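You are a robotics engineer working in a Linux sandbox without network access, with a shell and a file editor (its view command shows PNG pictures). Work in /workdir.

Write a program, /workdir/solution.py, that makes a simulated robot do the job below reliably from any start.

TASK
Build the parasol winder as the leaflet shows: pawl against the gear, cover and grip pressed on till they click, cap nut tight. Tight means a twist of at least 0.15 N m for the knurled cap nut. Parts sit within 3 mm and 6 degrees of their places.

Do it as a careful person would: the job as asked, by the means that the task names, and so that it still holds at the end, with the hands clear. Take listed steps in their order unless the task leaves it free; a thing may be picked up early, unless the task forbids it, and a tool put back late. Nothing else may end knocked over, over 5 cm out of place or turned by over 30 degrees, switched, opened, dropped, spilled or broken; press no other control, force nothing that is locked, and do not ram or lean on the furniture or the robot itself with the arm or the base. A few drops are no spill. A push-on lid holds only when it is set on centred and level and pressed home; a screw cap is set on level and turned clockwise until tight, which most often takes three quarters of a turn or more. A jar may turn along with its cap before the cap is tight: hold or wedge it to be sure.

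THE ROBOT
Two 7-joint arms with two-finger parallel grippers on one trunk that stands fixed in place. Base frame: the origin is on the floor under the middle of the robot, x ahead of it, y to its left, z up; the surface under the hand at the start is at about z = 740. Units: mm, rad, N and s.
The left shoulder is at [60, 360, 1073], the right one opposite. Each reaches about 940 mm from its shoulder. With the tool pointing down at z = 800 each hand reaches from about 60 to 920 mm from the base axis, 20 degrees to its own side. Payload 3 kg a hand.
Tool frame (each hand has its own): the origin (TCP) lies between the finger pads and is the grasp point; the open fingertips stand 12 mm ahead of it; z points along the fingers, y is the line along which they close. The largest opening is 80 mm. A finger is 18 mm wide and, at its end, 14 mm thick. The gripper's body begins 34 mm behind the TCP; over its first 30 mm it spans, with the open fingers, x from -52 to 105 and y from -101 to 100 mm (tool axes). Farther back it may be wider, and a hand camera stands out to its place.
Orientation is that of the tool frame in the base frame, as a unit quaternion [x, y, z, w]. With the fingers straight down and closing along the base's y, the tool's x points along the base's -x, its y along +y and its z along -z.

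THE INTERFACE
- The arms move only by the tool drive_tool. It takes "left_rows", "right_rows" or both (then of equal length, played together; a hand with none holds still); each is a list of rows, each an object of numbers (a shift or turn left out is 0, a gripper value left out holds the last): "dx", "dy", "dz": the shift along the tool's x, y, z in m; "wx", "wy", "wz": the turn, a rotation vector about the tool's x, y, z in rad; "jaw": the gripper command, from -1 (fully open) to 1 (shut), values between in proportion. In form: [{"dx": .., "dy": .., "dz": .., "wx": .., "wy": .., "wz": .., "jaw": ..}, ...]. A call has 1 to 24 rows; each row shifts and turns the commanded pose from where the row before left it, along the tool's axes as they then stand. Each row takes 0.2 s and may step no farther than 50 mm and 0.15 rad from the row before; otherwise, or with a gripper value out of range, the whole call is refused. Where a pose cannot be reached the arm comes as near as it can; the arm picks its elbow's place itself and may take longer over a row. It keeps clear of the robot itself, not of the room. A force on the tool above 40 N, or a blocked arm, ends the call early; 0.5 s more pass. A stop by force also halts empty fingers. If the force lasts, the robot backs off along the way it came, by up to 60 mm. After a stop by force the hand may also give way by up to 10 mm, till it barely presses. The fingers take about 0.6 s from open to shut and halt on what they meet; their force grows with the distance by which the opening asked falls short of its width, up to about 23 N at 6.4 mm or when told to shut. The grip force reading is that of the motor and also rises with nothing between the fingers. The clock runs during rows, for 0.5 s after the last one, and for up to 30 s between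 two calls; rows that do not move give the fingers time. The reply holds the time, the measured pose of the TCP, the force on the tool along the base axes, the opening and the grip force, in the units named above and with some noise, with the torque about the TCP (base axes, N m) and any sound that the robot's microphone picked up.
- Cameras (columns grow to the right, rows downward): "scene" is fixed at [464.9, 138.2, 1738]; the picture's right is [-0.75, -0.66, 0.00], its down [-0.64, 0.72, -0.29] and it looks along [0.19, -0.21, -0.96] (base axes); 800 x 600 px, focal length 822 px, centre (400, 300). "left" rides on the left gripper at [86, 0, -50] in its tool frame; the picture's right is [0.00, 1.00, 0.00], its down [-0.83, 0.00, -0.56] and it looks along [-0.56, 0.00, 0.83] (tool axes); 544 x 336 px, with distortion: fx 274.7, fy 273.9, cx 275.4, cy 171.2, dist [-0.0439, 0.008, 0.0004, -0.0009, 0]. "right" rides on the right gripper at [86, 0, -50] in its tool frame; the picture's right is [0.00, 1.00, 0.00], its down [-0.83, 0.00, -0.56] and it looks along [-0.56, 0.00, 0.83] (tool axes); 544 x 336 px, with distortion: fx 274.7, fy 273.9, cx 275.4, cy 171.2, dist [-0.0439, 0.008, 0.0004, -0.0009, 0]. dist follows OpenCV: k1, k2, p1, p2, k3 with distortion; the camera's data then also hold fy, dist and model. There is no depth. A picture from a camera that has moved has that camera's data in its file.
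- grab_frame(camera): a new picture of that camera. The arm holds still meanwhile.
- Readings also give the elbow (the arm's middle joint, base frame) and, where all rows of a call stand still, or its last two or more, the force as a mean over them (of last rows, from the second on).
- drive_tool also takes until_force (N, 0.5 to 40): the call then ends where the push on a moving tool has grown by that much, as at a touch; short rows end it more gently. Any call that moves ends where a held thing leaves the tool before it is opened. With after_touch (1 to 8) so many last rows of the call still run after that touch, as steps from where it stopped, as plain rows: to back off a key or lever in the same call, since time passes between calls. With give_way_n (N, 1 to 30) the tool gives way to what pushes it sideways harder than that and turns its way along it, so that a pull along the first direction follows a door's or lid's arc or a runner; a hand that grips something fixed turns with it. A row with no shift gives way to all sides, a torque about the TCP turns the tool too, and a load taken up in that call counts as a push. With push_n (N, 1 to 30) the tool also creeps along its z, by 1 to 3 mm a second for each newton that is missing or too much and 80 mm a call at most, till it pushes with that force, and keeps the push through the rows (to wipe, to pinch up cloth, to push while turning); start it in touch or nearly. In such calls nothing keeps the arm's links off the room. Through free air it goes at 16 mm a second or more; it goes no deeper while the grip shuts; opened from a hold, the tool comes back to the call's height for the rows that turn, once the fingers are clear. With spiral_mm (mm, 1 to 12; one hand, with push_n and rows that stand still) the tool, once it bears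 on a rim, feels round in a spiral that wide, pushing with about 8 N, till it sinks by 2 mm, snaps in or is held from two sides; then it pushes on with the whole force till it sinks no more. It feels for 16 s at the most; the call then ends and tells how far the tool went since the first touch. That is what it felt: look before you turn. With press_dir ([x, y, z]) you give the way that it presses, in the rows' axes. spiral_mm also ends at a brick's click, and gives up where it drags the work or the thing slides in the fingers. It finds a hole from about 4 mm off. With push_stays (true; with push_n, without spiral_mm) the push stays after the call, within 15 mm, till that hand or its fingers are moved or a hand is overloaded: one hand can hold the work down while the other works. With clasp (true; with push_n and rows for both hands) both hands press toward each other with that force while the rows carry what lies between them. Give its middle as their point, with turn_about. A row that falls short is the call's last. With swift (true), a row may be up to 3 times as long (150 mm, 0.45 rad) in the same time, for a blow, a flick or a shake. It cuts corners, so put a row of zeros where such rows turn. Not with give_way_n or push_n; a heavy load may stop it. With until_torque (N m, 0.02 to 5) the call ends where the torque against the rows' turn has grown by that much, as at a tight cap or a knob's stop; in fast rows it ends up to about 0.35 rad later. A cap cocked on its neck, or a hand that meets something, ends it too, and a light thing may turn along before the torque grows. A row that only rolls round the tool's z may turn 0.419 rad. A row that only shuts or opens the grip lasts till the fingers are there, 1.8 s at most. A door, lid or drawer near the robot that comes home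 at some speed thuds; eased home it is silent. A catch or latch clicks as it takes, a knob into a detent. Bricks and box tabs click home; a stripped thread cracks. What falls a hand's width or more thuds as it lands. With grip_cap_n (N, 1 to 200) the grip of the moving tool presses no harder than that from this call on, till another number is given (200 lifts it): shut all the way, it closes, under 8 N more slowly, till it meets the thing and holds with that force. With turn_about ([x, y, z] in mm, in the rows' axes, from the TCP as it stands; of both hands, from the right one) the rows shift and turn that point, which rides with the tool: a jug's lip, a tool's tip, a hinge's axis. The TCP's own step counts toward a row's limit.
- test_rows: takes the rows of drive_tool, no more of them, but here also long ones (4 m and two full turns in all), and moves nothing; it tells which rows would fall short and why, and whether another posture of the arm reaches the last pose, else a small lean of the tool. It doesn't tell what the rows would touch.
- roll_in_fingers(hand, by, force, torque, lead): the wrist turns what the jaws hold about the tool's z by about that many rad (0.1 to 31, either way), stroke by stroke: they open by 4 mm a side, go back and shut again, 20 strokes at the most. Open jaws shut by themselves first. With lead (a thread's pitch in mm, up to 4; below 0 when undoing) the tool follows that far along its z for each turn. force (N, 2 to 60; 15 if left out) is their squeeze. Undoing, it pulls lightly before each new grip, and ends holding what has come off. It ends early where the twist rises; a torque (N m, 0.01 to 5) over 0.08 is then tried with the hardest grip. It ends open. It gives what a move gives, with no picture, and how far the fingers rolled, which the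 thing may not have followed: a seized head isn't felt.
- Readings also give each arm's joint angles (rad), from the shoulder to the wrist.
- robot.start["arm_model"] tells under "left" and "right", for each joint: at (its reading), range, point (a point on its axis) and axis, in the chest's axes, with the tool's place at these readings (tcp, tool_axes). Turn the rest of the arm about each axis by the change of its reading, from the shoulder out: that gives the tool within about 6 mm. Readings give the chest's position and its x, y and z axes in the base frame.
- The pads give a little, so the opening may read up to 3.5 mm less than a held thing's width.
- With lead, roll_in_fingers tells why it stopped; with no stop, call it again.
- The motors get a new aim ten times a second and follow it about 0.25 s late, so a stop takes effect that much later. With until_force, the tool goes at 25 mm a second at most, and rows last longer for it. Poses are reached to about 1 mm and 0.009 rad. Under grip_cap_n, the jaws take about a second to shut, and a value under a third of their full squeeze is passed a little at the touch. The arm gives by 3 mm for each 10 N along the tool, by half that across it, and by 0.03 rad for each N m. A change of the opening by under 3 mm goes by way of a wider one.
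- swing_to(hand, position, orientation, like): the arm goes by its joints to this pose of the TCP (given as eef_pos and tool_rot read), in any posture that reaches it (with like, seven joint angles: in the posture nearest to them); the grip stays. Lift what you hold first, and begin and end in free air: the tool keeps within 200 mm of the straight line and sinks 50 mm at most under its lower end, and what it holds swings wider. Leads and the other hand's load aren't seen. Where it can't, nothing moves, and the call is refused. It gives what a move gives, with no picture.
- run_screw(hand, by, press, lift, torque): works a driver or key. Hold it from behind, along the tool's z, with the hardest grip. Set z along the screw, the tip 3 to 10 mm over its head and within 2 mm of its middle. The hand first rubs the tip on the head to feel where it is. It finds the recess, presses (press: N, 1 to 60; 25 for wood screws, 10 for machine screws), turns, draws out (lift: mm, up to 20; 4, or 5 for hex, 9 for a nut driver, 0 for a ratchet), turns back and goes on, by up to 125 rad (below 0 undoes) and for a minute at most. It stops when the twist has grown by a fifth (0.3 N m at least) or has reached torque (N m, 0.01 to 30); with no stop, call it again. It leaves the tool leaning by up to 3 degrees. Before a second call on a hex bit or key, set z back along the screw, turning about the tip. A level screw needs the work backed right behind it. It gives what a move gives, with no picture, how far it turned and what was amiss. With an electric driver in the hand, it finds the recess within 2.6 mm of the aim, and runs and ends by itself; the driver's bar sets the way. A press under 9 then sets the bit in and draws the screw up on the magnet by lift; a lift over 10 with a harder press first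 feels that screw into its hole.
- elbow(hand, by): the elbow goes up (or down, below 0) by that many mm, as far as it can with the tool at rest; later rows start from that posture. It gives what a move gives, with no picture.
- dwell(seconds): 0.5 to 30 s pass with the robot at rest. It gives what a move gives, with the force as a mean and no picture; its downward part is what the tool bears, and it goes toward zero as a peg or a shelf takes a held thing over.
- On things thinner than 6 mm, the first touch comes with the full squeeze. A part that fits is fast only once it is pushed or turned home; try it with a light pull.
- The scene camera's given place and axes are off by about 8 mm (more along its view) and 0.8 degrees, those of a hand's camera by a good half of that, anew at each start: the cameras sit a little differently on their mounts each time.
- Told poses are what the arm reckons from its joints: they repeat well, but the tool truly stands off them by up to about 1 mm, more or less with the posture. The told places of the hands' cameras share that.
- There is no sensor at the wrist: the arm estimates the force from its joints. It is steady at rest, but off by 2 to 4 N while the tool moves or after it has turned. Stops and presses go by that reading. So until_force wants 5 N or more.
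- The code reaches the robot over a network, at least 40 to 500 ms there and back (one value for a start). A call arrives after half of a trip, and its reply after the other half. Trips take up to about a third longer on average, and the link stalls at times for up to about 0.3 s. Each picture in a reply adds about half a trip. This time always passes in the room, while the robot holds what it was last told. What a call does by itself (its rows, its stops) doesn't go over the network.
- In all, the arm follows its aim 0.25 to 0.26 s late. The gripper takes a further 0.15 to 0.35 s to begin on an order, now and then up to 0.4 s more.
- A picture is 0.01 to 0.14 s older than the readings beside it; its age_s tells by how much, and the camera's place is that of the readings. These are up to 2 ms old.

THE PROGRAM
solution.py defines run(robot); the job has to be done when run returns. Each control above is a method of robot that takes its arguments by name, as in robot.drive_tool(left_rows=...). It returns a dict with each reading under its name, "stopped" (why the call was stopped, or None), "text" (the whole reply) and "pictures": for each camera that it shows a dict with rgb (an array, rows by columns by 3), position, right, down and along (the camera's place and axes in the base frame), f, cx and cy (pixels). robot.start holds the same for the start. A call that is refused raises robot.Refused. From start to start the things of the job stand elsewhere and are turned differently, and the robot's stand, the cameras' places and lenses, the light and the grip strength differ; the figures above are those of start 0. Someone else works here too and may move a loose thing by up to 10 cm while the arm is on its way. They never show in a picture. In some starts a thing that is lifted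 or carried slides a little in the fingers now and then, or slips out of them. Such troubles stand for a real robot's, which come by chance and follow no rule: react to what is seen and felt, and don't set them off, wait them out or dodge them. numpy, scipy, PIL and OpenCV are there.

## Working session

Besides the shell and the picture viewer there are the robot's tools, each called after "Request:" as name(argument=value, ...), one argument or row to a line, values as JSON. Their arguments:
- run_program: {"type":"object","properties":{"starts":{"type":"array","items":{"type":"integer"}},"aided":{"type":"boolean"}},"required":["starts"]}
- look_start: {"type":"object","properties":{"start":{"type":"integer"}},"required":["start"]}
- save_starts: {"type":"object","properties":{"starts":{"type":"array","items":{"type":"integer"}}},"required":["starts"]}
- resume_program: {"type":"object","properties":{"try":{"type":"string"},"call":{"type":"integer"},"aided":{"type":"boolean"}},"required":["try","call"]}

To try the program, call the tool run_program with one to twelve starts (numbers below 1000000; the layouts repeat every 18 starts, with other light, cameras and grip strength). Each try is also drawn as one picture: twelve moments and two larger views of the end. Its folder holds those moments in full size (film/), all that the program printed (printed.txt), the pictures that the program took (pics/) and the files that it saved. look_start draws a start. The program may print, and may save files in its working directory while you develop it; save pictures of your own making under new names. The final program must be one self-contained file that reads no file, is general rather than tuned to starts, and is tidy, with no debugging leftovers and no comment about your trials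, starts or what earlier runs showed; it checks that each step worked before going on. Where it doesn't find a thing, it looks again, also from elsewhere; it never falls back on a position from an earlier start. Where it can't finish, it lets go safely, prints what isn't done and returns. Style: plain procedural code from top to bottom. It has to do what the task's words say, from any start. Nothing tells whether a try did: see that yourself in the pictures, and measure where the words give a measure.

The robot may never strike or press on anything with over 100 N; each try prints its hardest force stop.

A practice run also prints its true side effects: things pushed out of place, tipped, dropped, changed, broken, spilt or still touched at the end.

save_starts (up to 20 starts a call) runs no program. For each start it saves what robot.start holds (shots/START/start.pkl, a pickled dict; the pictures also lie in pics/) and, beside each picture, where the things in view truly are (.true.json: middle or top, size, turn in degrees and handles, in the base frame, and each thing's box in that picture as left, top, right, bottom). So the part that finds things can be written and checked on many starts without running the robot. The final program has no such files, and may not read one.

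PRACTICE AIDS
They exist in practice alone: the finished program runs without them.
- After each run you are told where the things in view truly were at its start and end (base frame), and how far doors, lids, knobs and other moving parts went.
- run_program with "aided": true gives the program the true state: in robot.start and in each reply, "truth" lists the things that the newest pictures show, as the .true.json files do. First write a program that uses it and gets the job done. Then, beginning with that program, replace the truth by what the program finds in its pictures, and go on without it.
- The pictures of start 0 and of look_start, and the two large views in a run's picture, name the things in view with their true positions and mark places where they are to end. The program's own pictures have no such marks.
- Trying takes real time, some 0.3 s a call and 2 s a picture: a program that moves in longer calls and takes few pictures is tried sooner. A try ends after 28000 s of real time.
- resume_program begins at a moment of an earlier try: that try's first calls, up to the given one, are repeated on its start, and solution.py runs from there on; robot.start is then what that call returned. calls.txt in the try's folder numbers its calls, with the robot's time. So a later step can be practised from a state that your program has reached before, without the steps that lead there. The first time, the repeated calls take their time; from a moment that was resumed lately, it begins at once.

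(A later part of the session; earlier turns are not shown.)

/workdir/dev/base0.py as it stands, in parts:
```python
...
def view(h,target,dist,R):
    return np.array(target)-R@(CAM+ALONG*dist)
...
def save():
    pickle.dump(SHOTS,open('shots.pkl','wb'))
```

```bash
cd /workdir; grep -v '^left\|^chest\|^right_' runs/005_start2/printed.txt | cut -c1-330 | sed 's/the force on the tool changed by as much as was asked.*/F/' | head -90; cat > /tmp/a.py <<'E'
import pickle,numpy as np
from PIL import Image
sh=pickle.load(open('runs/005_start2/shots.pkl','rb'))
im=Image.new('RGB',(1760,1200))
for i,p in enumerate(sh[:6]):
    a=(255*(p['rgb']/255.)**0.6).astype(np.uint8)
    im.paste(Image.fromarray(a[236:,75:475]).resize((880,220),Image.BICUBIC),(i%2*880,i//2*220))
for i,p in enumerate(sh[6:]):
    im.paste(Image.fromarray(p['rgb'][::-1,::-1]).resize((880,540),Image.BICUBIC),(i*880,660))
im.save('/tmp/m.png')
E
python3 /tmp/a.py
```

```text
start 0.0 [ 587.1 -316.9 1041.3] [0. 0. 4.] [0.0, 0.0, 0.0] [0.0, 0.0, 0.0] 79.9 None
move 420,-100,900 2.0 [419.7 -99.6 900. ] [-2. -2.  2.] [2.1, 0.1, 1.6] [0.03, 0.35, 0.06] 79.9 None
  dwell 3.1 [ 420.1 -100.   900.3] [0. 0. 4.] [1.9, 1.1, 0.7] [-0.05, 0.38, 0.07] 79.9 None
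  dwell 4.3 [420.1 -99.9 900.3] [0. 0. 4.] [2.0, 1.1, 0.8] [-0.06, 0.39, 0.06] 79.9 None
  dwell 5.4 [420.1 -99.9 900.3] [0. 0. 4.] [2.2, 1.1, 0.7] [-0.06, 0.41, 0.05] 79.9 None
zero row 6.2 [ 420.1 -100.   900.3] [0. 0. 4.] [2.3, 1.0, 0.8] [-0.04, 0.42, 0.04] 79.9 None
  dwell 7.4 [ 420.1 -100.   900.3] [0. 0. 4.] [2.2, 0.9, 0.8] [-0.04, 0.41, 0.05] 79.9 None
+0.3x 8.2 [420.1 -99.9 900.3] [0. 0. 4.] [2.1, 0.9, 0.8] [-0.03, 0.4, 0.04] 79.9 None
+0.3x 9.1 [ 420.1 -100.   900.3] [0. 0. 4.] [2.1, 0.9, 0.7] [-0.04, 0.42, 0.05] 79.9 None
+0.3x 9.9 [421.1 -99.8 900.5] [0. 0. 4.] [1.8, 1.1, 0.4] [-0.07, 0.37, 0.06] 79.9 None
+0.3x 10.7 [421.1 -99.8 900.5] [0. 0. 4.] [1.4, 1.1, 0.5] [-0.08, 0.3, 0.05] 79.9 None
  dwell 11.9 [421.1 -99.8 900.5] [0. 0. 4.] [1.4, 1.1, 0.6] [-0.09, 0.29, 0.04] 79.9 None
+0.3y 12.7 [421.1 -99.8 900.5] [0. 0. 4.] [1.4, 1.1, 0.6] [-0.1, 0.3, 0.04] 79.9 None
+0.3y 13.5 [421.1 -99.8 900.5] [0. 0. 4.] [1.4, 1.3, 0.7] [-0.1, 0.29, 0.02] 79.9 None
+0.3y 14.4 [421.1 -99.8 900.5] [0. 0. 4.] [1.4, 1.4, 0.7] [-0.09, 0.28, 0.0] 79.9 None
+0.3y 15.2 [420.9 -98.7 900.2] [0. 0. 4.] [1.4, 1.1, 0.8] [-0.09, 0.28, 0.01] 79.9 None
  dwell 16.3 [420.9 -98.7 900.2] [0. 0. 4.] [1.3, 1.2, 0.9] [-0.14, 0.28, -0.01] 79.9 None
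back 17.2 [ 420.  -100.   899.2] [0. 0. 4.] [0.8, 1.3, 0.6] [-0.21, 0.24, 0.03] 79.9 None
  dwell 18.3 [ 420.  -100.   899.2] [0. 0. 4.] [0.8, 1.4, 0.6] [-0.2, 0.22, 0.02] 79.9 None
+120x 19.6 [ 540.  -100.2  899.6] [-2.  4.  4.] [-0.1, 0.9, 0.2] [-0.12, 0.22, 0.1] 79.9 None
-120x 21.0 [ 419.9 -100.4  899.9] [ 0. -2.  4.] [0.6, 0.3, 0.1] [0.09, 0.15, 0.13] 79.9 None
  dwell 22.1 [ 420.1 -100.3  899.9] [0. 0. 4.] [0.2, 0.3, -0.1] [0.09, 0.11, 0.1] 79.9 None
  dwell 23.3 [ 420.1 -100.3  899.9] [0. 0. 4.] [0.3, 0.2, -0.2] [0.09, 0.14, 0.08] 79.9 None
-100z 25.9 [ 419.4 -100.   799.9] [0. 0. 4.] [1.0, 0.6, 2.1] [0.04, 0.28, 0.11] 79.9 None
  dwell 27.0 [ 419.4 -100.3  799.6] [0. 0. 4.] [1.0, 0.4, 1.8] [0.03, 0.24, 0.09] 79.9 None
  dwell 28.2 [ 419.4 -100.3  799.6] [0. 0. 4.] [1.1, 0.5, 1.9] [0.01, 0.24, 0.1] 79.9 None
yaw1 30.8 [420.2 -99.9 800.1] [  -4.17   -4.17 1001.56] [0.1, 2.4, -0.3] [-0.26, 0.01, 0.03] 79.9 None
  dwell 31.9 [420.2 -99.9 800. ] [ -2.09  -4.17 998.85] [0.4, 2.6, -0.5] [-0.26, 0.03, 0.01] 79.9 None
  dwell 33.1 [420.2 -99.9 800. ] [ -2.09  -4.17 998.85] [0.5, 2.6, -0.4] [-0.26, 0.05, 0.02] 79.9 None
yaw0 35.9 [419.9 -99.7 799.7] [ 2.  0. -4.] [-0.9, 1.6, -1.1] [-0.13, -0.01, 0.09] 79.9 None
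  dwell 37.0 [419.9 -99.8 799.6] [2. 0. 0.] [-1.0, 1.6, -1.0] [-0.18, -0.03, 0.08] 79.9 None
  dwell 38.1 [419.9 -99.8 799.7] [2. 0. 0.] [-1.0, 1.7, -0.9] [-0.19, -0.02, 0.07] 79.9 None
jaw80 39.0 [419.9 -99.8 799.7] [2. 0. 0.] [-1.0, 1.8, -0.9] [-0.21, -0.03, 0.08] 79.9 None
jaw60 40.4 [419.9 -99.8 799.7] [2. 0. 0.] [-0.9, 1.6, -1.0] [-0.16, -0.02, 0.1] 59.9 None
jaw40 41.9 [419.9 -99.8 799.7] [2. 0. 0.] [-1.0, 1.6, -1.1] [-0.19, -0.04, 0.1] 40.0 None
jaw24 43.3 [419.9 -99.8 799.7] [2. 0. 0.] [-1.1, 1.6, -1.0] [-0.2, -0.03, 0.13] 23.9 None
jaw12 45.0 [419.9 -99.8 799.7] [2. 0. 0.] [-0.9, 1.7, -1.0] [-0.18, -0.01, 0.12] 12.1 None
jaw0 46.5 [419.9 -99.8 799.7] [2. 0. 0.] [-1.0, 1.7, -1.1] [-0.18, -0.01, 0.13] 0.0 None
touch 50.9 [420.2 -99.6 752. ] [2. 0. 0.] [2.1, -1.3, 2.0] [0.22, 0.24, -0.08] 0.0 stopped in row 18 (right hand): F
time_s: 50.9
right joints allow a turn about the tool's z of: [2.269, -5.061]
stopped in row 18 (right hand): F
  dwell 52.0 [420.1 -99.7 752. ] [2. 0. 0.] [2.1, -1.2, 1.9] [0.2, 0.22, -0.09] 0.0 None
  dwell 53.1 [420.1 -99.7 752. ] [2. 0. 0.] [2.1, -1.3, 1.9] [0.2, 0.19, -0.08] 0.0 None
up5 54.0 [420.2 -99.9 757.5] [0. 0. 0.] [1.9, -1.3, 0.8] [0.22, 0.12, -0.12] 0.0 None
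  dwell 55.1 [420.2 -99.6 757.4] [2. 0. 0.] [1.8, -1.2, 1.0] [0.17, 0.1, -0.11] 0.0 None
touch 58.7 [ 420.5 -100.   752. ] [0. 0. 0.] [-0.3, 0.4, 0.7] [-0.01, 0.13, 0.07] 0.0 stopped in row 15 (right hand): F
  dwell 59.9 [420.5 -99.9 752. ] [2. 0. 0.] [-0.2, 0.5, 0.7] [-0.02, 0.13, 0.08] 0.0 None
  dwell 61.0 [420.5 -99.9 752. ] [2. 0. 0.] [-0.2, 0.7, 0.7] [-0.03, 0.14, 0.08] 0.0 None
up5 61.9 [ 420.1 -100.1  756.9] [0. 0. 0.] [-0.3, 0.2, 0.4] [0.07, 0.05, 0.01] 0.0 None
  dwell 63.0 [420.2 -99.9 756.9] [2. 0. 0.] [-0.4, -0.1, 0.5] [0.11, 0.06, 0.0] 0.0 None
{'stopped': None, 'text': 'right hand would fall short: row 2 (row 2: the arm is stretched; short by 96.0 mm and 0.0 rad; no clear posture reaches the last pose from here)', 'right hand would fall short': 'row 2 (row 2: the arm is stretched; short by 96.0 mm and 0.0 rad; no clear posture reaches the last pose from here)', 'truth
pitch 0.50 71.4 [419.7 -99.6 754.8] [ -2.02 497.23  -2.02] [0.5, -0.9, 0.0] [-0.09, 0.04, -0.07] 0.0 stopped in row 24 (right hand): F
  dwell 72.5 [419.6 -99.6 754.8] [ -2.02 497.23  -2.02] [0.3, -0.5, -0.8] [-0.09, 0.04, -0.08] 0.0 None
pitch 0.70 80.2 [419.6 -99.7 755.1] [  2.04 704.2    0.  ] [1.6, -0.3, 1.1] [0.05, -0.15, 0.0] 0.0 stopped in row 24 (right hand): F
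  dwell 81.3 [419.4 -99.7 755.1] [  2.04 704.2    2.04] [1.4, -0.4, 1.0] [0.05, -0.14, 0.01] 0.0 None
pitch 0.90 89.0 [ 420.8 -100.1  754.3] [  2.07 904.05   2.07] [-0.3, 0.0, 0.6] [0.07, 0.02, 0.1] 0.0 stopped in row 24 (right hand): F
  dwell 90.2 [ 420.8 -100.   754.3] [  2.07 904.05   2.07] [-0.5, 0.2, -0.1] [0.06, 0.01, 0.09] 0.0 None
pitch 1.10 97.4 [ 421.2 -100.4  766. ] [  -6.32 1105.53    0.  ] [1.2, -0.4, -0.6] [0.02, 0.13, -0.12] 0.0 stopped in row 21 (right hand): F
  dwell 98.5 [ 421.1 -100.3  766.1] [  -6.32 1105.53    0.  ] [1.2, -0.7, -0.7] [0.04, 0.15, -0.14] 0.0 None
pitch -0.30 107.8 [ 419.4 -100.6  754.3] [   6.02 -295.11    0.  ] [-0.6, -1.0, 1.1] [0.01, 0.04, 0.25] 0.2 stopped in row 23 (right hand): the force on the tool passed its limit at 40 N (the readings are from after the stop); the commanded pose is now the measured one
  dwell 108.9 [ 419.7 -100.5  754.4] [   6.02 -295.11    0.  ] [-0.7, -1.1, 1.0] [-0.02, 0.03, 0.24] 0.0 None
pitch -0.45 116.5 [419.3 -99.4 754.8] [  -2.02 -449.7    -4.03] [0.1, 0.8, -0.8] [0.08, -0.16, -0.14] 0.0 stopped in row 23 (right hand): F
  dwell 117.7 [419.5 -99.4 754.8] [  -2.02 -449.7    -4.03] [0.1, 0.9, -0.7] [0.03, -0.14, -0.16] 0.0 None
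pitch -0.60 125.3 [420.1 -99.7 755.1] [   0.   -601.12    0.  ] [-1.2, 0.5, 0.4] [-0.2, -0.18, 0.02] 0.0 stopped in row 23 (right hand): F
  dwell 126.5 [420.3 -99.5 755. ] [   0.   -601.12    0.  ] [-1.2, 0.4, 0.7] [-0.15, -0.12, 0.02] 0.0 None
pitch -0.80 134.1 [ 419.3 -100.   754.8] [  -4.11 -803.74    2.06] [-1.7, 1.1, 2.4] [-0.17, 0.02, -0.11] 0.0 stopped in row 23 (right hand): F
  dwell 135.2 [ 419.6 -100.1  754.8] [  -4.11 -803.74    2.06] [-0.3, 1.4, 0.7] [-0.17, 0.01, -0.12] 0.0 None
roll 0.30 146.1 [ 398.7 -101.2  756. ] [286.85 -46.14   0.  ] [-2.5, -1.3, 3.3] [-0.2, -0.06, -0.04] 0.2 stopped in row 24 (right hand): F
  dwell 147.2 [ 399.1 -100.8  756. ] [287.14 -46.18   0.  ] [-0.5, 0.1, 0.9] [-0.12, -0.17, -0.06] 0.0 None
roll 0.50 154.6 [ 400.4 -100.2  757.6] [499.17   2.02  -2.02] [-1.0, -0.3, 1.4] [-0.05, -0.03, 0.1] 0.0 stopped in row 22 (right hand): F
  dwell 155.7 [ 400.4 -100.2  757.6] [499.17   2.02  -2.02] [-0.2, 0.0, 0.5] [-0.03, -0.02, 0.08] 0.0 None
roll 0.70 162.6 [400.6 -99.3 773.7] [697.88  -2.04   4.08] [-0.8, -0.7, 0.4] [-0.03, -0.07, -0.14] 0.0 stopped in row 20 (right hand): F
  dwell 163.7 [400.7 -99.4 773.8] [702.33  -2.04   4.08] [-0.5, -0.7, 1.0] [0.07, -0.11, -0.1] 0.0 None
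time_s: 170.5
stops so far: 1, the hardest at 40 N
  dwell 172.4 [ 419.8 -100.1  899.9] [-2. -4.  2.] [2.3, -1.8, 0.9] [0.24, 0.05, -0.14] 40.0 None
  dwell 176.9 [420.2 -99.4 899.7] [   4.44   -2.22 1569.38] [1.9, 0.6, 0.9] [0.07, -0.27, -0.31] 40.0 None
```

View /tmp/m.png

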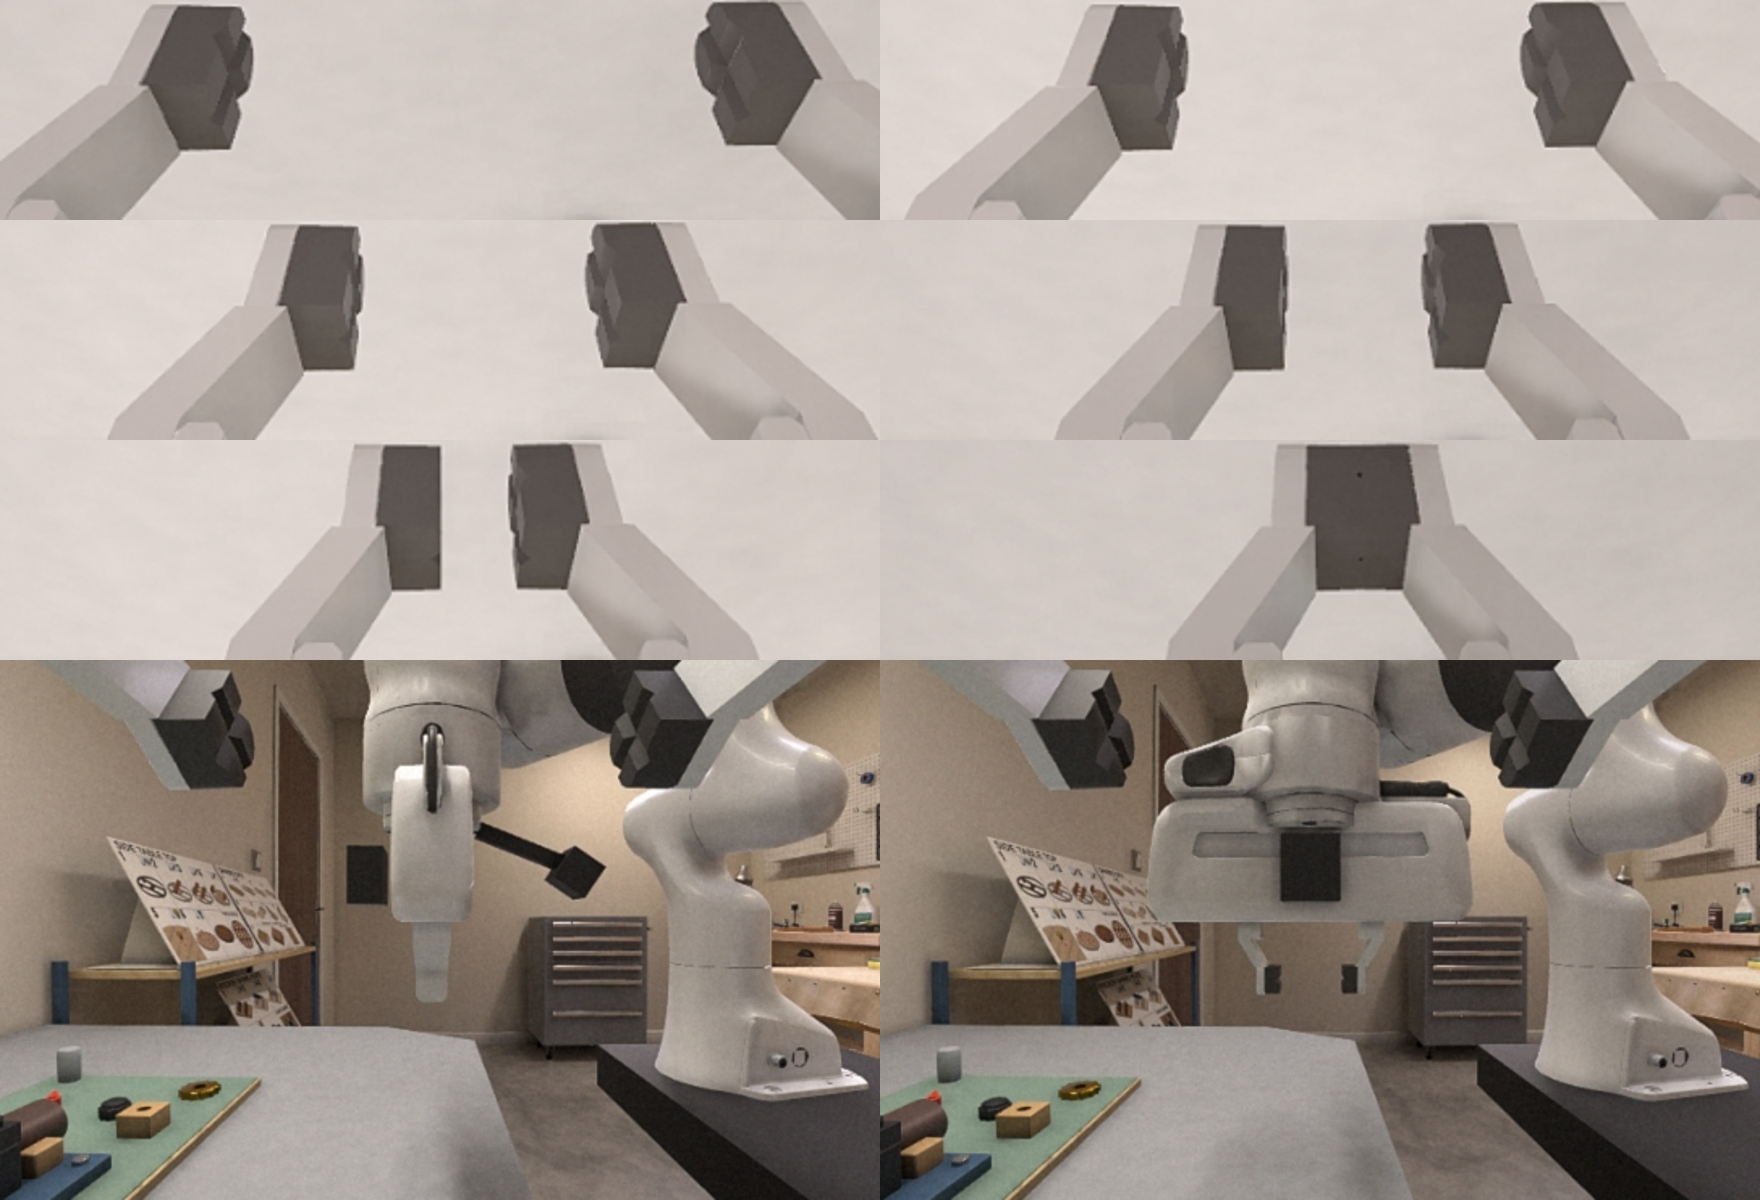

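```bash
cd /workdir; cat > /tmp/a.py <<'E'
import pickle,numpy as np,cv2
from scipy.spatial.transform import Rotation as Rot
sh=pickle.load(open('runs/003_start12/shots.pkl','rb')); x=np.load('/tmp/he12.npy')
K=np.array([[274.7,0,275.4],[0,273.9,171.2],[0,0,1]]); D=sh[0]['dist']
def ortho(p,c,yaw,hw,hh,s,g):
    C=Rot.from_matrix(np.array([p['right'],p['down'],p['along']]).T).as_matrix(); P=p['position']+C@x[:3]; C=C@Rot.from_rotvec(x[3:6]/100).as_matrix()
    u,v=np.meshgrid(np.arange(-hw*s,hw*s)/s,-np.arange(-hh*s,hh*s)/s)
    R=Rot.from_euler('z',yaw,degrees=True).as_matrix()
    X=(np.stack([u,v,0*u],-1).reshape(-1,3)@R.T+c-P)@C
    uv=cv2.projectPoints(X,np.zeros(3),np.zeros(3),K,D)[0].reshape(*u.shape,2).astype('f4')
    a=cv2.remap((255*(p['rgb']/255.)**.65).astype('u1'),uv,None,cv2.INTER_CUBIC)
    for i in range(-200,201,g):
        for j in range(-200,201,g):
            cv2.circle(a,(int((hw+i)*s),int((hh-j)*s)),2 if i*j==0 else 1,(255,0,255),-1)
    return a
G=lambda n:[p for p in sh if n in p['tag']]
r1=np.hstack([ortho(G('bush')[0],[478,60,759],-148,22,22,8,5),ortho(G('spool')[0],[476,-43,758],9,22,22,8,5),ortho(G('gear')[0],[538,-240,759],-110,22,22,8,5),ortho(G('pawl')[0],[607,-262,760],-168,22,22,8,5),ortho(G('nut')[4],[700,-105,763],87,22,22,8,5)])
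r2=np.hstack([ortho(G('crank arm')[0],[739,20,765],-104,44,22,8,5),ortho(G('crank arm')[0],[739,20,759],-104,44,22,8,5),ortho(G('spindle')[4],[479,-152,816],-176,11,11,16,5)])
r3=np.hstack([ortho(G('housing')[0],[610,-30,810],-90,65,45,6,10),ortho(G('housing')[0],[610,-30,761],-90,122.5,67.5,4,10)])
cv2.imwrite('/tmp/m.png',np.vstack([r1,r2,r3])[...,::-1])
E
python3 /tmp/a.py
```

```text
(no output)
```

View /tmp/m.png

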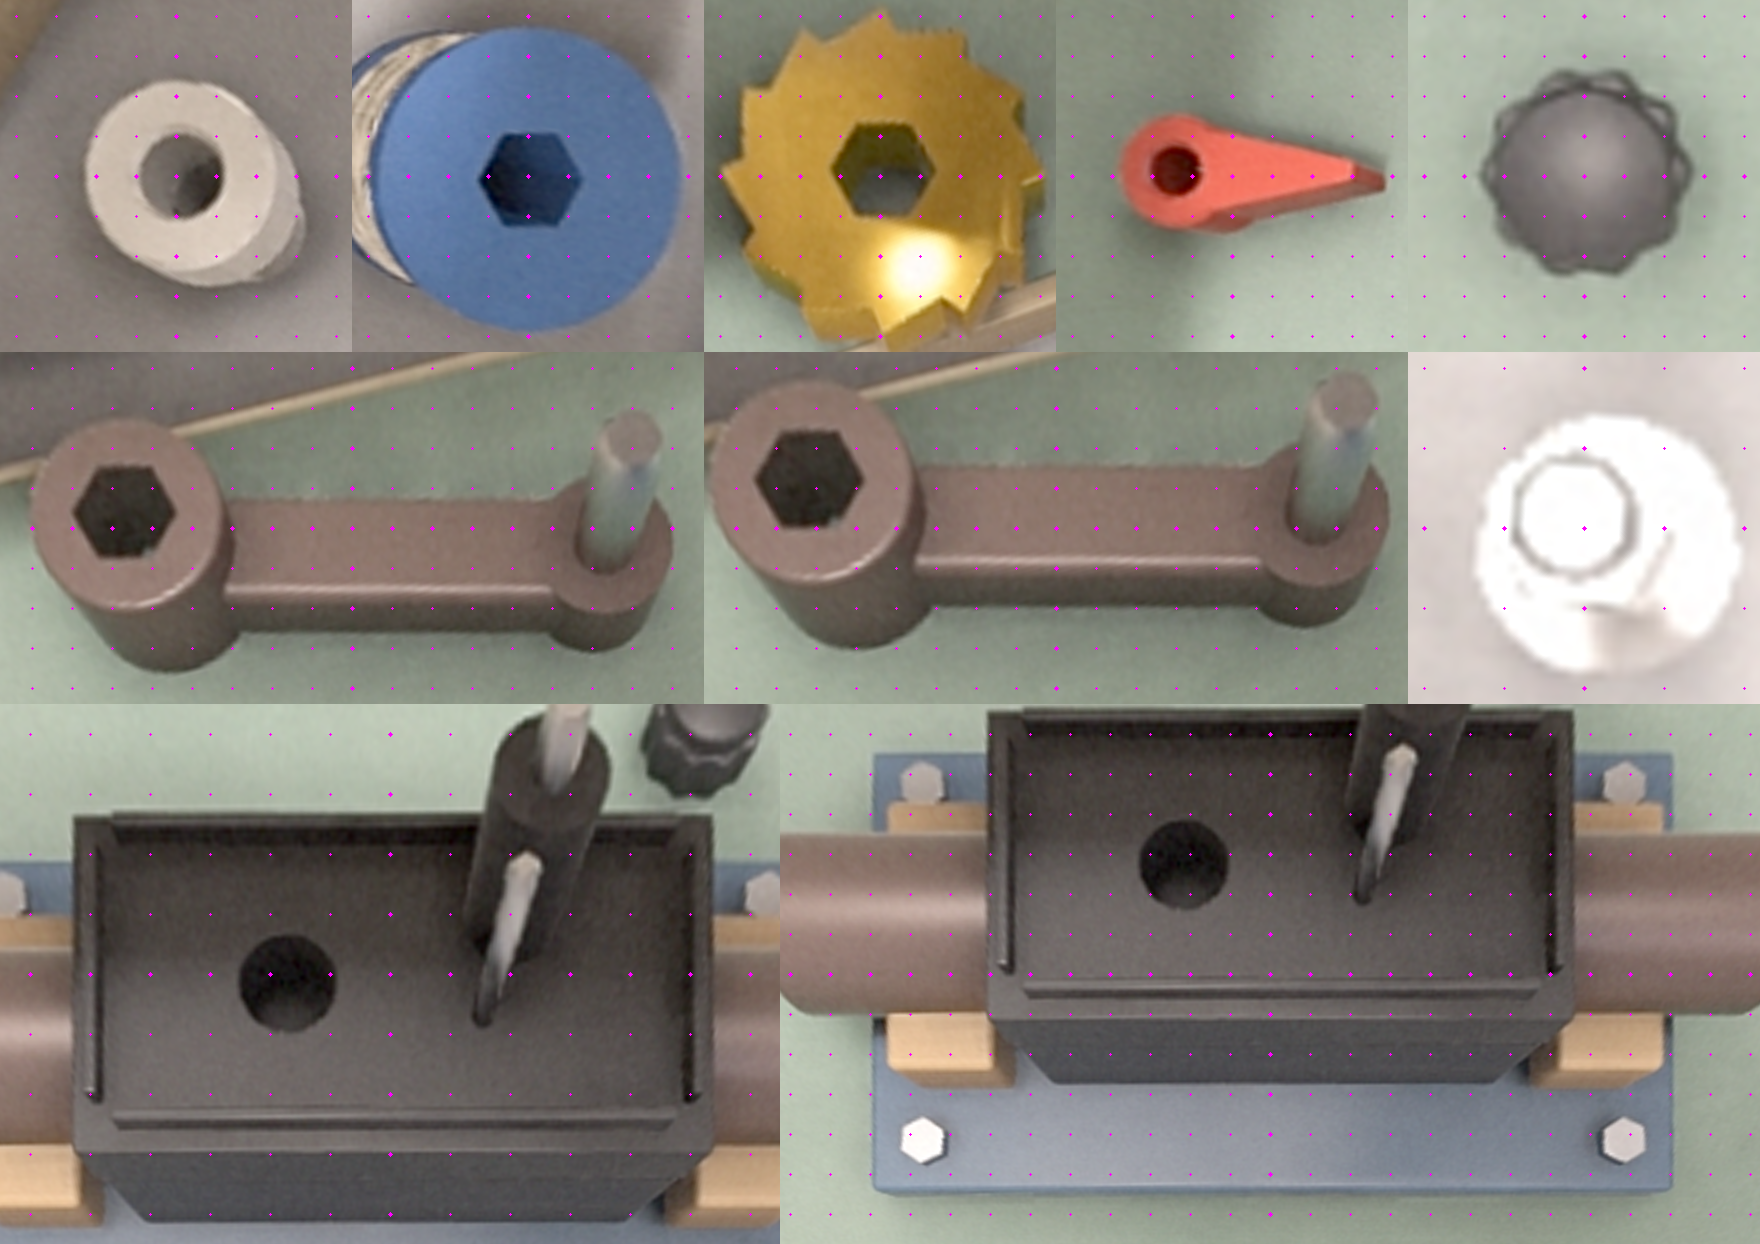

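```bash
cd /workdir; cat > dev/p1_geom.py <<'E'
"""Builds the parasol winder: bush, spindle, spool, gear, pawl, spacer, cover, crank, nut, grip.

Lengths are in mm and angles in rad. A pose is a 4x4 matrix. Each part's own frame has its origin
at the foot of its bore, with z up the bore. Parts are found by matching their edges in the
pictures of the hand cameras, which are first calibrated on the housing.
"""
import cv2
import numpy as np
from scipy import ndimage
from scipy.spatial.transform import Rotation

# ---------------------------------------------------------------- poses

UP = np.array([0.0, 0.0, 1.0])
inv = np.linalg.inv
norm = np.linalg.norm


def frame(place=(0, 0, 0), axes=np.eye(3)):
    pose = np.eye(4)
    pose[:3, :3], pose[:3, 3] = axes, place
    return pose


def shift(x=0.0, y=0.0, z=0.0):
    return frame((x, y, z))


def turn(x=0.0, y=0.0, z=0.0):
    return frame(axes=cv2.Rodrigues(np.array([x, y, z], float))[0])


def turn_of(pose):
    return Rotation.from_matrix(pose[:3, :3]).as_rotvec()


def carry(pose, points):
    return np.asarray(points, float) @ pose[:3, :3].T + pose[:3, 3]


def about(point, motion):
    return shift(*point) @ motion @ inv(shift(*point))


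def yaw_of(pose):
    return np.arctan2(pose[1, 0], pose[0, 0])


def tilt_of(pose):
    return np.arccos(np.clip(pose[2, 2], -1, 1))


def wrap(angle, period=2 * np.pi):
    return (angle + period / 2) % period - period / 2


def between(a, b, share):
    axes = (a @ turn(*(share * turn_of(inv(a) @ b))))[:3, :3]
    return frame(a[:3, 3] + share * (b[:3, 3] - a[:3, 3]), axes)


# ---------------------------------------------------------------- shapes

def ring(radius, corners=36, x=0.0, y=0.0, start=0.0):
    angle = start + np.arange(corners) * 2 * np.pi / corners
    return np.c_[x + radius * np.cos(angle), y + radius * np.sin(angle)]


def slab(length, width, x=0.0, y=0.0):
    return np.array([[1, 1], [-1, 1], [-1, -1], [1, -1]]) * [length / 2, width / 2] + [x, y]


def star(*rings):
    return np.stack(rings, 1).reshape(-1, 2)


def inside(shape, points):
    cell = np.rint((points[..., :2] - shape["corner"]) / shape["grain"]).astype(int)
    column = np.clip(cell[..., 0], 0, shape["top"].shape[1] - 1)
    row = np.clip(cell[..., 1], 0, shape["top"].shape[0] - 1)
    return (points[..., 2] > shape["bottom"][row, column]) & (points[..., 2] < shape["top"][row, column])


def prism_edges(outline, low, high, side, spacing):
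    """Rows of: point, tangent, the normals of the two faces that meet there, and 1 if they meet smoothly."""
    rows = []
    along = np.c_[np.roll(outline, -1, 0) - outline, np.zeros(len(outline))]
    length = norm(along, axis=1)
    along /= length[:, None]
    outward = side * np.cross(along, UP)
    for i, corner in enumerate(outline):
        count = max(1, round(length[i] / spacing))
        for share in (np.arange(count) + 0.5) / count:
            point = corner + share * length[i] * along[i, :2]
            rows.append([*point, high, *along[i], *outward[i], *UP, 0])
            rows.append([*point, low, *along[i], *outward[i], *-UP, 0])
        count = round((high - low) / spacing)
        for share in (np.arange(count) + 0.5) / max(count, 1):
            smooth = outward[i] @ outward[i - 1] > 0.8
            rows.append([*corner, low + share * (high - low), *UP, *outward[i], *outward[i - 1], smooth])
    return rows


def build_shape(solids, holes=(), spacing=1.2, grain=0.2):
    """A thing made of upright prisms (outline, low, high): its height maps and its edge points."""
    corners = np.vstack([np.c_[outline, np.full(len(outline), z)] for outline, *levels in solids for z in levels])
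    corner = corners[:, :2].min(0) - 2
    size = np.ceil((corners[:, :2].max(0) + 2 - corner) / grain).astype(int)[::-1]
    bottom, top = np.full(size, 1e3), np.full(size, -1e3)
    rows = []
    for side, prisms in ((1, solids), (-1, holes)):
        for outline, low, high in prisms:
            cells = np.rint((outline - corner) / grain * 16).astype(np.int32)
            area = cv2.fillPoly(np.zeros(size, np.uint8), [cells], 1, shift=4) > 0
            if side > 0:
                bottom[area], top[area] = np.minimum(bottom[area], low), np.maximum(top[area], high)
            else:
                top[area] = low
            rows += prism_edges(outline, low, high, side, spacing)
    shape = {"corner": corner, "grain": grain, "bottom": bottom, "top": top, "solids": solids, "corners": corners,
             "middle": (corners.min(0) + corners.max(0)) / 2, "span": norm(np.ptp(corners, axis=0))}
    rows = np.array(rows)
    level = rows[:, 5] == 0
    beside = rows[:, :3] + 2 * grain * (rows[:, 6:9] + np.where(level, -1, 1)[:, None] * rows[:, 9:12])
    shape["edges"] = rows[~inside(shape, beside)]
    return shape
E
cat > dev/p3_vis.py <<'E'


# ---------------------------------------------------------------- pictures and edge matching

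def make_view(picture, mount):
    """A picture with its camera pose; mount is the true camera in the frame of the told one."""
    axes = np.array([picture["right"], picture["down"], picture["along"]]).T
    told = frame(picture["position"], Rotation.from_matrix(axes).as_matrix())
    rgb = np.asarray(picture["rgb"], np.float32)
    tone = np.log(cv2.GaussianBlur(rgb, (0, 0), 0.8) + 40)
    slope = np.dstack([cv2.Scharr(tone, cv2.CV_32F, 1, 0), cv2.Scharr(tone, cv2.CV_32F, 0, 1)]) / 32
    return {"rgb": rgb, "slope": slope, "grain": float(np.median(norm(slope, axis=2))),
            "told": told, "pose": told @ mount, "dist": picture.get("dist", np.zeros(5)),
            "focal": np.array([picture["f"], picture.get("fy", picture["f"])]),
            "centre": np.array([picture["cx"], picture["cy"]]), "free": np.ones(rgb.shape[:2], np.uint8)}


def project(view, points):
    local = (points - view["pose"][:3, 3]) @ view["pose"][:3, :3]
    x, y = np.moveaxis(np.clip(local[..., :2] / np.maximum(local[..., 2:], 1), -3, 3), -1, 0)
    k1, k2, p1, p2 = view["dist"][:4]
    r2 = x * x + y * y
    scale = 1 + r2 * (k1 + k2 * r2)
    bent = np.stack([x * scale + 2 * p1 * x * y + p2 * (r2 + 2 * x * x),
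                     y * scale + 2 * p2 * x * y + p1 * (r2 + 2 * y * y)], -1)
    return bent * view["focal"] + view["centre"]


def sample(image, pixels, how=cv2.INTER_LINEAR):
    pixels = np.asarray(pixels, np.float32)
    if pixels.size == 0:
        return np.zeros(pixels.shape[:-1] + image.shape[2:], image.dtype)
    values = cv2.remap(image, pixels.reshape(len(pixels), -1, 2), None, how)
    return values.reshape(pixels.shape[:-1] + image.shape[2:])


def hidden(shape, points, eye):
    ray = eye - points
    ray /= norm(ray, axis=1)[:, None]
    steps = np.geomspace(3 * shape["grain"], shape["span"], 36)
    return inside(shape, points[:, None] + steps[:, None] * ray[:, None]).any(1)


def seen_edges(view, shape, pose, others=(), every=1):
    """The edge points of a shape that a view shows: places, pixels, normals in the picture, on the outline or not."""
    eye = carry(inv(pose), view["pose"][:3, 3])
    rows = shape["edges"]
    ray = eye - rows[:, :3]
    first, second = (ray * rows[:, 6:9]).sum(1) > 0, (ray * rows[:, 9:12]).sum(1) > 0
    outline = first != second
    keep = np.flatnonzero(outline | (first & (rows[:, 12] == 0)))[::every]
    rows, outline = rows[keep], outline[keep]
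    lifted = rows[:, :3] + 1.5 * shape["grain"] * (rows[:, 6:9] + rows[:, 9:12])
    points = carry(pose, rows[:, :3])
    pixels = project(view, points)
    keep = ~hidden(shape, lifted, eye) & (sample(view["free"], pixels, cv2.INTER_NEAREST) > 0)
    for other, place in others:
        keep &= ~hidden(other, carry(inv(place), points + UP), carry(inv(place), view["pose"][:3, 3]))
    along = project(view, carry(pose, rows[:, :3] + 0.2 * rows[:, 3:6])) - pixels
    length = norm(along, axis=1)
    keep &= length > 0.04 * view["focal"][0] / norm(eye)
    normal = along[:, ::-1] * [1, -1] / np.maximum(length, 1e-9)[:, None]
    return points[keep], pixels[keep], normal[keep], outline[keep]


def edge_strength(view, pixels, normal):
    """How clearly an edge runs across each normal, in units of the picture's grain."""
    slope = sample(view["slope"], pixels)
    nx, ny = normal[:, None, :1], normal[:, None, 1:]
    across = norm(slope[..., :3] * nx + slope[..., 3:] * ny, axis=-1)
    along = norm(slope[..., :3] * ny - slope[..., 3:] * nx, axis=-1)
    return np.maximum(across - along, 0) / (view["grain"] + 0.004), across


def match_edges(view, shape, pose, reach, others=()):
    """For each seen edge point: place, pixels per mm of its motion, offset to the picture's edge, weight."""
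    points, pixels, normal, outline = seen_edges(view, shape, pose, others)
    offsets = np.arange(-reach - 0.5, reach + 0.75, 0.5)
    strength, across = edge_strength(view, pixels[:, None] + offsets[:, None] * normal[:, None], normal)
    across = ndimage.gaussian_filter1d(across, 0.8, axis=1, mode="nearest")
    peak = (across[:, 1:-1] >= across[:, :-2]) & (across[:, 1:-1] > across[:, 2:])
    merit = peak * np.sqrt(strength[:, 1:-1]) * np.exp(-(offsets[1:-1] / reach) ** 2)
    each, best = np.arange(len(points)), merit.argmax(1) + 1
    before, at, after = (across[each, best + k] for k in (-1, 0, 1))
    offset = offsets[best] + 0.25 * np.clip((after - before) / np.maximum(2 * at - before - after, 1e-9), -1, 1)
    clear = strength[each, best] ** 2 * peak[each, best - 1]
    gain = np.stack([((project(view, points + step) - pixels) * normal).sum(1) for step in np.eye(3) / 10], 1) * 10
    return points, gain, offset, clear / (clear + 4) * np.where(outline, 1, 0.6)
E
cat > dev/meas.py <<'E'
import pickle,sys
exec(open('dev/p1_geom.py').read()); exec(open('dev/p3_vis.py').read())
np.set_printoptions(precision=2,suppress=True,linewidth=170)
def pawl(r,w0,w1,L,h,rh): return [(ring(r),0,h),(np.array([[L,w1],[0,w0],[0,-w0],[L,-w1]]),0,h)],[(ring(rh,20),0,h)]
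def housing(pl,pw,ph,bx,by,br,bh,L,W,H,hx,hr,px,py,pr,pH,nr,nH,sx,sy,sr,sH):
    return [(slab(pl,pw),0,ph)]+[(ring(br,6,a*bx,b*by,np.pi/6),ph,bh) for a in(1,-1) for b in(1,-1)]+[(slab(L,W),ph,H),(ring(pr,30,px,py),H,pH),(ring(nr,20,px,py),pH,nH),(ring(sr,16,sx,sy),H,sH)],[(ring(hr,36,hx),H-12,H)]
DEF={
'housing':(housing,[200,110,10,88,45,6,12.5,110,58,56,-18,8.3,19,9,7.5,85,3,95,16,-7,2,94]),
'bush':(lambda a,b,c,d,e:([(ring(a),0,b),(ring(c),b,d)],[(ring(e),0,d)]),[8,11,12,19,5.3]),
'spindle':(lambda a,b,c,d,e,f,g,h:([(ring(a),0,b),(ring(c),b,d),(ring(e,6),d,f),(ring(g,24),f,h)],[]),[5,13,11,16,6.3,74,4,84]),
'spool':(lambda a,b,c,d,e,f:([(ring(a,60),0,b),(ring(c,60),b,d),(ring(a,60),d,e)],[(ring(f,6),0,e)]),[19,2,17,16,18,6.7]),
'gear':(lambda a,b,c,d,e:([(star(ring(b,12,start=-c/10),ring(a,12)),0,d)],[(ring(e,6),0,d)]),[20,17,1,8,6.7]),
'spacer':(lambda a,b,c:([(ring(a),0,b)],[(ring(c),0,b)]),[11.3,14,6.8]),
'crank arm':(lambda a,b,c,d,e,f,g,h,i,j:([(ring(a),0,b),(slab(c,d,c/2),0,e),(ring(f,30,c),0,j),(ring(g,20,c),j,h)],[(ring(i,6),0,b)]),[12,16,60,13,8,9,4,28,6.7,8]),
'pawl':(pawl,[7,6.5,1.5,22.5,9,3.3]),
'nut':(lambda a,b,c,d,e:([(star(ring(b,10,start=-np.pi/10),ring(a,10,start=-.07),ring(a,10,start=.07)),0,c),(ring(d),c,e)],[]),[13,11.7,12,10.5,15]),
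'grip':(lambda a,b,c,d,e:([(ring(a),0,d),(ring(b),d,c),(ring(e),c,38)],[]),[10.5,11.3,35,6,9]),
}
def overlay(v,shape,T,S=300,g=.7):
    pts,px,n,o=seen_edges(v,shape,T)
    if len(px)==0: return np.zeros((S,S,3),np.uint8)
    c=(px.min(0)+px.max(0))/2; h=np.ptp(px,axis=0).max()/2+8; s=S/2/h
    M=np.array([[-s,0,S/2+s*c[0]],[0,-s,S/2+s*c[1]]])
    a=cv2.warpAffine((255*(v['rgb']/255)**g).astype('u1'),M,(S,S),flags=cv2.INTER_CUBIC)
    for p,oo in zip(px@M[:,:2].T+M[:,2],o): cv2.circle(a,(int(p[0]*8),int(p[1]*8)),5,(0,255,0) if oo else (255,0,255),-1,cv2.LINE_AA,3)
    return a
def solve(items,views,dims,P,mount,reaches,jit=0.4,dprior=1.5):
    # items: (name, view index); unknown: mount, per-name pose(x,y,yaw)+dims, per-view shift
    off={};n=6
    for k in dims: off[k]=n; n+=3+len(dims[k])
    vo=n; n+=6*len(views); J6=np.zeros((len(views),6)); d0={k:np.array(v) for k,v in dims.items()}
    for reach in reaches:
        H=np.zeros((n,n));g=np.zeros(n); err=[]
        for i,v in enumerate(views): v['pose']=v['told']@mount@shift(*J6[i,:3])@turn(*J6[i,3:])
        for k in dims:
            f=DEF[k][0]; sp=dict(spacing=2.5,grain=.3) if k=='housing' else {}
            sh=build_shape(*f(*dims[k]),**sp)
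            def verts(d):
                s,h=f(*d); return np.vstack([np.c_[(o[:,None]*(1-t[:,None])+np.roll(o,-1,0)[:,None]*t[:,None]).reshape(-1,2),np.full(len(o)*len(t),z)] for o,lo,hi in list(s)+list(h) for t,zs in((np.linspace(0,1,400 if len(o)<=6 else 12),(lo,hi)),(np.zeros(1),np.linspace(lo,hi,80))) for z in zs])
            from scipy.spatial import cKDTree
            V=verts(dims[k]); tree=cKDTree(V); dV=np.stack([(verts(dims[k]+.01*e)-V)/.01 for e in np.eye(len(dims[k]))],-1)
            for kk,i in items:
                if kk!=k: continue
                v=views[i]; pts,G,r,w=match_edges(v,sh,P[k],reach)
                if len(pts)==0: continue
                w=w/(1+(r/(reach/4))**2)**2/0.7**2; err+=list(abs(r[w>.3]))
                J=np.zeros((len(r),n)); C=v['pose']
                Jc=-np.c_[G@C[:3,:3],np.cross(pts-C[:3,3],G)@C[:3,:3]]
                J[:,:6]=Jc; J[:,vo+6*i:vo+6*i+6]=Jc; o=off[k]
                J[:,o:o+2]=G[:,:2]; J[:,o+2]=np.cross(pts-P[k][:3,3],G)[:,2]
                idx=tree.query(carry(inv(P[k]),pts))[1]
                J[:,o+3:o+3+len(dims[k])]=np.einsum('ni,nid->nd',G@P[k][:3,:3],dV[idx])
                H+=J.T@(J*w[:,None]); g+=J.T@(w*r)
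            s=np.arange(off[k]+3,off[k]+3+len(dims[k])); H[s,s]+=1/dprior**2; g[s]-=(dims[k]-d0[k])/dprior**2
        pr=np.tile([1/jit**2]*3+[1/.001**2]*3,len(views)); s=np.arange(vo,n); H[s,s]+=pr; g[s]-=pr*J6.ravel()
        x=np.linalg.solve(H+np.eye(n)*1e-3,g)
        mount=mount@shift(*x[:3])@turn(*x[3:6]); J6+=x[vo:].reshape(-1,6)
        for k,o in off.items():
            P[k]=shift(*x[o:o+2])@P[k]@turn(z=x[o+2]); dims[k]=dims[k]+x[o+3:o+3+len(dims[k])]
        print(reach,np.median(err),mount[:3,3],turn_of(mount)*100,J6[:,:3].std(0))
    return mount,J6
if __name__=='__main__':
    sh=pickle.load(open('runs/003_start12/shots.pkl','rb')); x=np.load('/tmp/he12.npy'); mount=shift(*x[:3])@turn(*x[3:]/100)
    views=[make_view(p,mount) for p in sh]; T={t['name']:t for p in sh for t in p['truth']}
    items=[];P={};dims={}
    for k in DEF:
        t=[t for n,t in T.items() if k in n][0]; dims[k]=np.array(DEF[k][1],float); s=build_shape(*DEF[k][0](*dims[k]))
        P[k]=shift(*t['centre'][:2],t['foot_top_z'][0])@turn(z=np.radians(t['yaw']))@shift(*-s['middle'][:2])
        items+=[(k,i) for i,p in enumerate(sh) if k in p['tag']]
    P0=dict(P)
    mount,J6=solve(items,views,dims,P,mount,[6,6,5,4,4,3,3,2,2,2,2])
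    for k in DEF: print(k,dims[k],P[k][:3,3]-P0[k][:3,3],np.degrees(yaw_of(inv(P0[k])@P[k])).round(1))
    print(np.array([views[i]['pose'][:3,:3]@J6[i,:3] for k,i in items if k=='housing']))
    pickle.dump((mount,dims,P),open('/tmp/fit12.pkl','wb'))
    t=[overlay(views[i],build_shape(*DEF[k][0](*dims[k])),P[k]) for k in list(DEF)[1:] for i in [i for kk,i in items if kk==k][1:3]]
    hs=[overlay(views[i],build_shape(*DEF['housing'][0](*dims['housing']),2.5,.3),P['housing'],600) for i in [i for kk,i in items if kk=='housing'][0:3]]
    cv2.imwrite('/tmp/m.png',np.vstack([np.hstack(t[i:i+6]) for i in(0,6,12)]+[np.hstack(hs)])[...,::-1])
E
time python3 dev/meas.py
```

```text
6 0.6623456552903226 [ 5.9  -1.31 -4.93] [-0.14  0.73 -0.72] [0.13 0.16 0.18]
6 0.3319059611908955 [ 5.89 -1.36 -4.8 ] [-0.2   0.74 -0.68] [0.17 0.25 0.23]
5 0.2392515674760347 [ 5.96 -1.43 -4.67] [-0.26  0.68 -0.62] [0.17 0.28 0.2 ]
4 0.21357004298086066 [ 6.04 -1.5  -4.68] [-0.3   0.62 -0.54] [0.17 0.29 0.18]
4 0.21003530947570231 [ 6.03 -1.54 -4.73] [-0.33  0.63 -0.56] [0.18 0.3  0.18]
3 0.19048258524895564 [ 6.09 -1.61 -4.86] [-0.37  0.59 -0.52] [0.18 0.29 0.16]
3 0.18823345485547793 [ 6.1  -1.64 -4.89] [-0.39  0.58 -0.52] [0.18 0.3  0.17]
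2 0.1601634788289043 [ 6.15 -1.66 -5.18] [-0.39  0.56 -0.49] [0.17 0.28 0.14]
2 0.1557921862388304 [ 6.17 -1.65 -5.32] [-0.39  0.55 -0.48] [0.17 0.28 0.13]
2 0.15410258011900796 [ 6.17 -1.65 -5.38] [-0.39  0.55 -0.48] [0.16 0.28 0.12]
2 0.15330721887505264 [ 6.16 -1.65 -5.43] [-0.38  0.55 -0.49] [0.16 0.28 0.12]
housing [200.   109.93  11.37  86.63  43.42   5.72  14.46 110.03  57.94  55.69 -18.18   8.29  20.05  11.01   8.16  84.96   2.86  94.11  15.59  -5.93   2.02  94.51] [ 0.38 -0.19  0.  ] -0.1
bush [ 8.03 11.38 12.19 17.98  5.29] [ 0.25 -0.34  0.  ] 1.4
spindle [ 4.84 16.   11.19 18.94  6.43 73.71  4.07 82.66] [ 0.52 -0.2   0.  ] -0.5
spool [19.16  0.02 17.   15.32 17.93  6.59] [ 0.32 -0.27  0.  ] -0.3
gear [20.47 17.69  1.05  7.46  6.64] [ 0.52 -0.21  0.  ] -0.2
spacer [11.7  13.02  6.76] [ 0.24 -0.19  0.  ] 2.8
crank arm [11.92 15.57 60.5  12.94  9.23  9.08  4.11 26.5   6.49  9.78] [ 0.39 -0.4   0.  ] -0.2
pawl [ 6.96  6.29  1.23 22.49  8.09  3.16] [ 0.05 -0.74  0.  ] -0.1
nut [13.44 12.11  9.73 10.68 13.26] [ 0.42 -0.06  0.  ] -0.1
grip [ 9.86 10.94 37.21  6.51 10.35] [-0.06 -0.12  0.  ] -3.0
[[-0.05  0.24 -0.05]
 [ 0.11 -0.14 -0.06]
 [-0.04 -0.02 -0.11]
 [ 0.13  0.1   0.08]
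 [ 0.13 -0.19  0.18]
 [ 0.06  0.02  0.1 ]
 [-0.12 -0.08  0.01]
 [-0.23  0.06 -0.22]]
real	0m16.636s
user	0m25.377s
sys	0m0.762s
```

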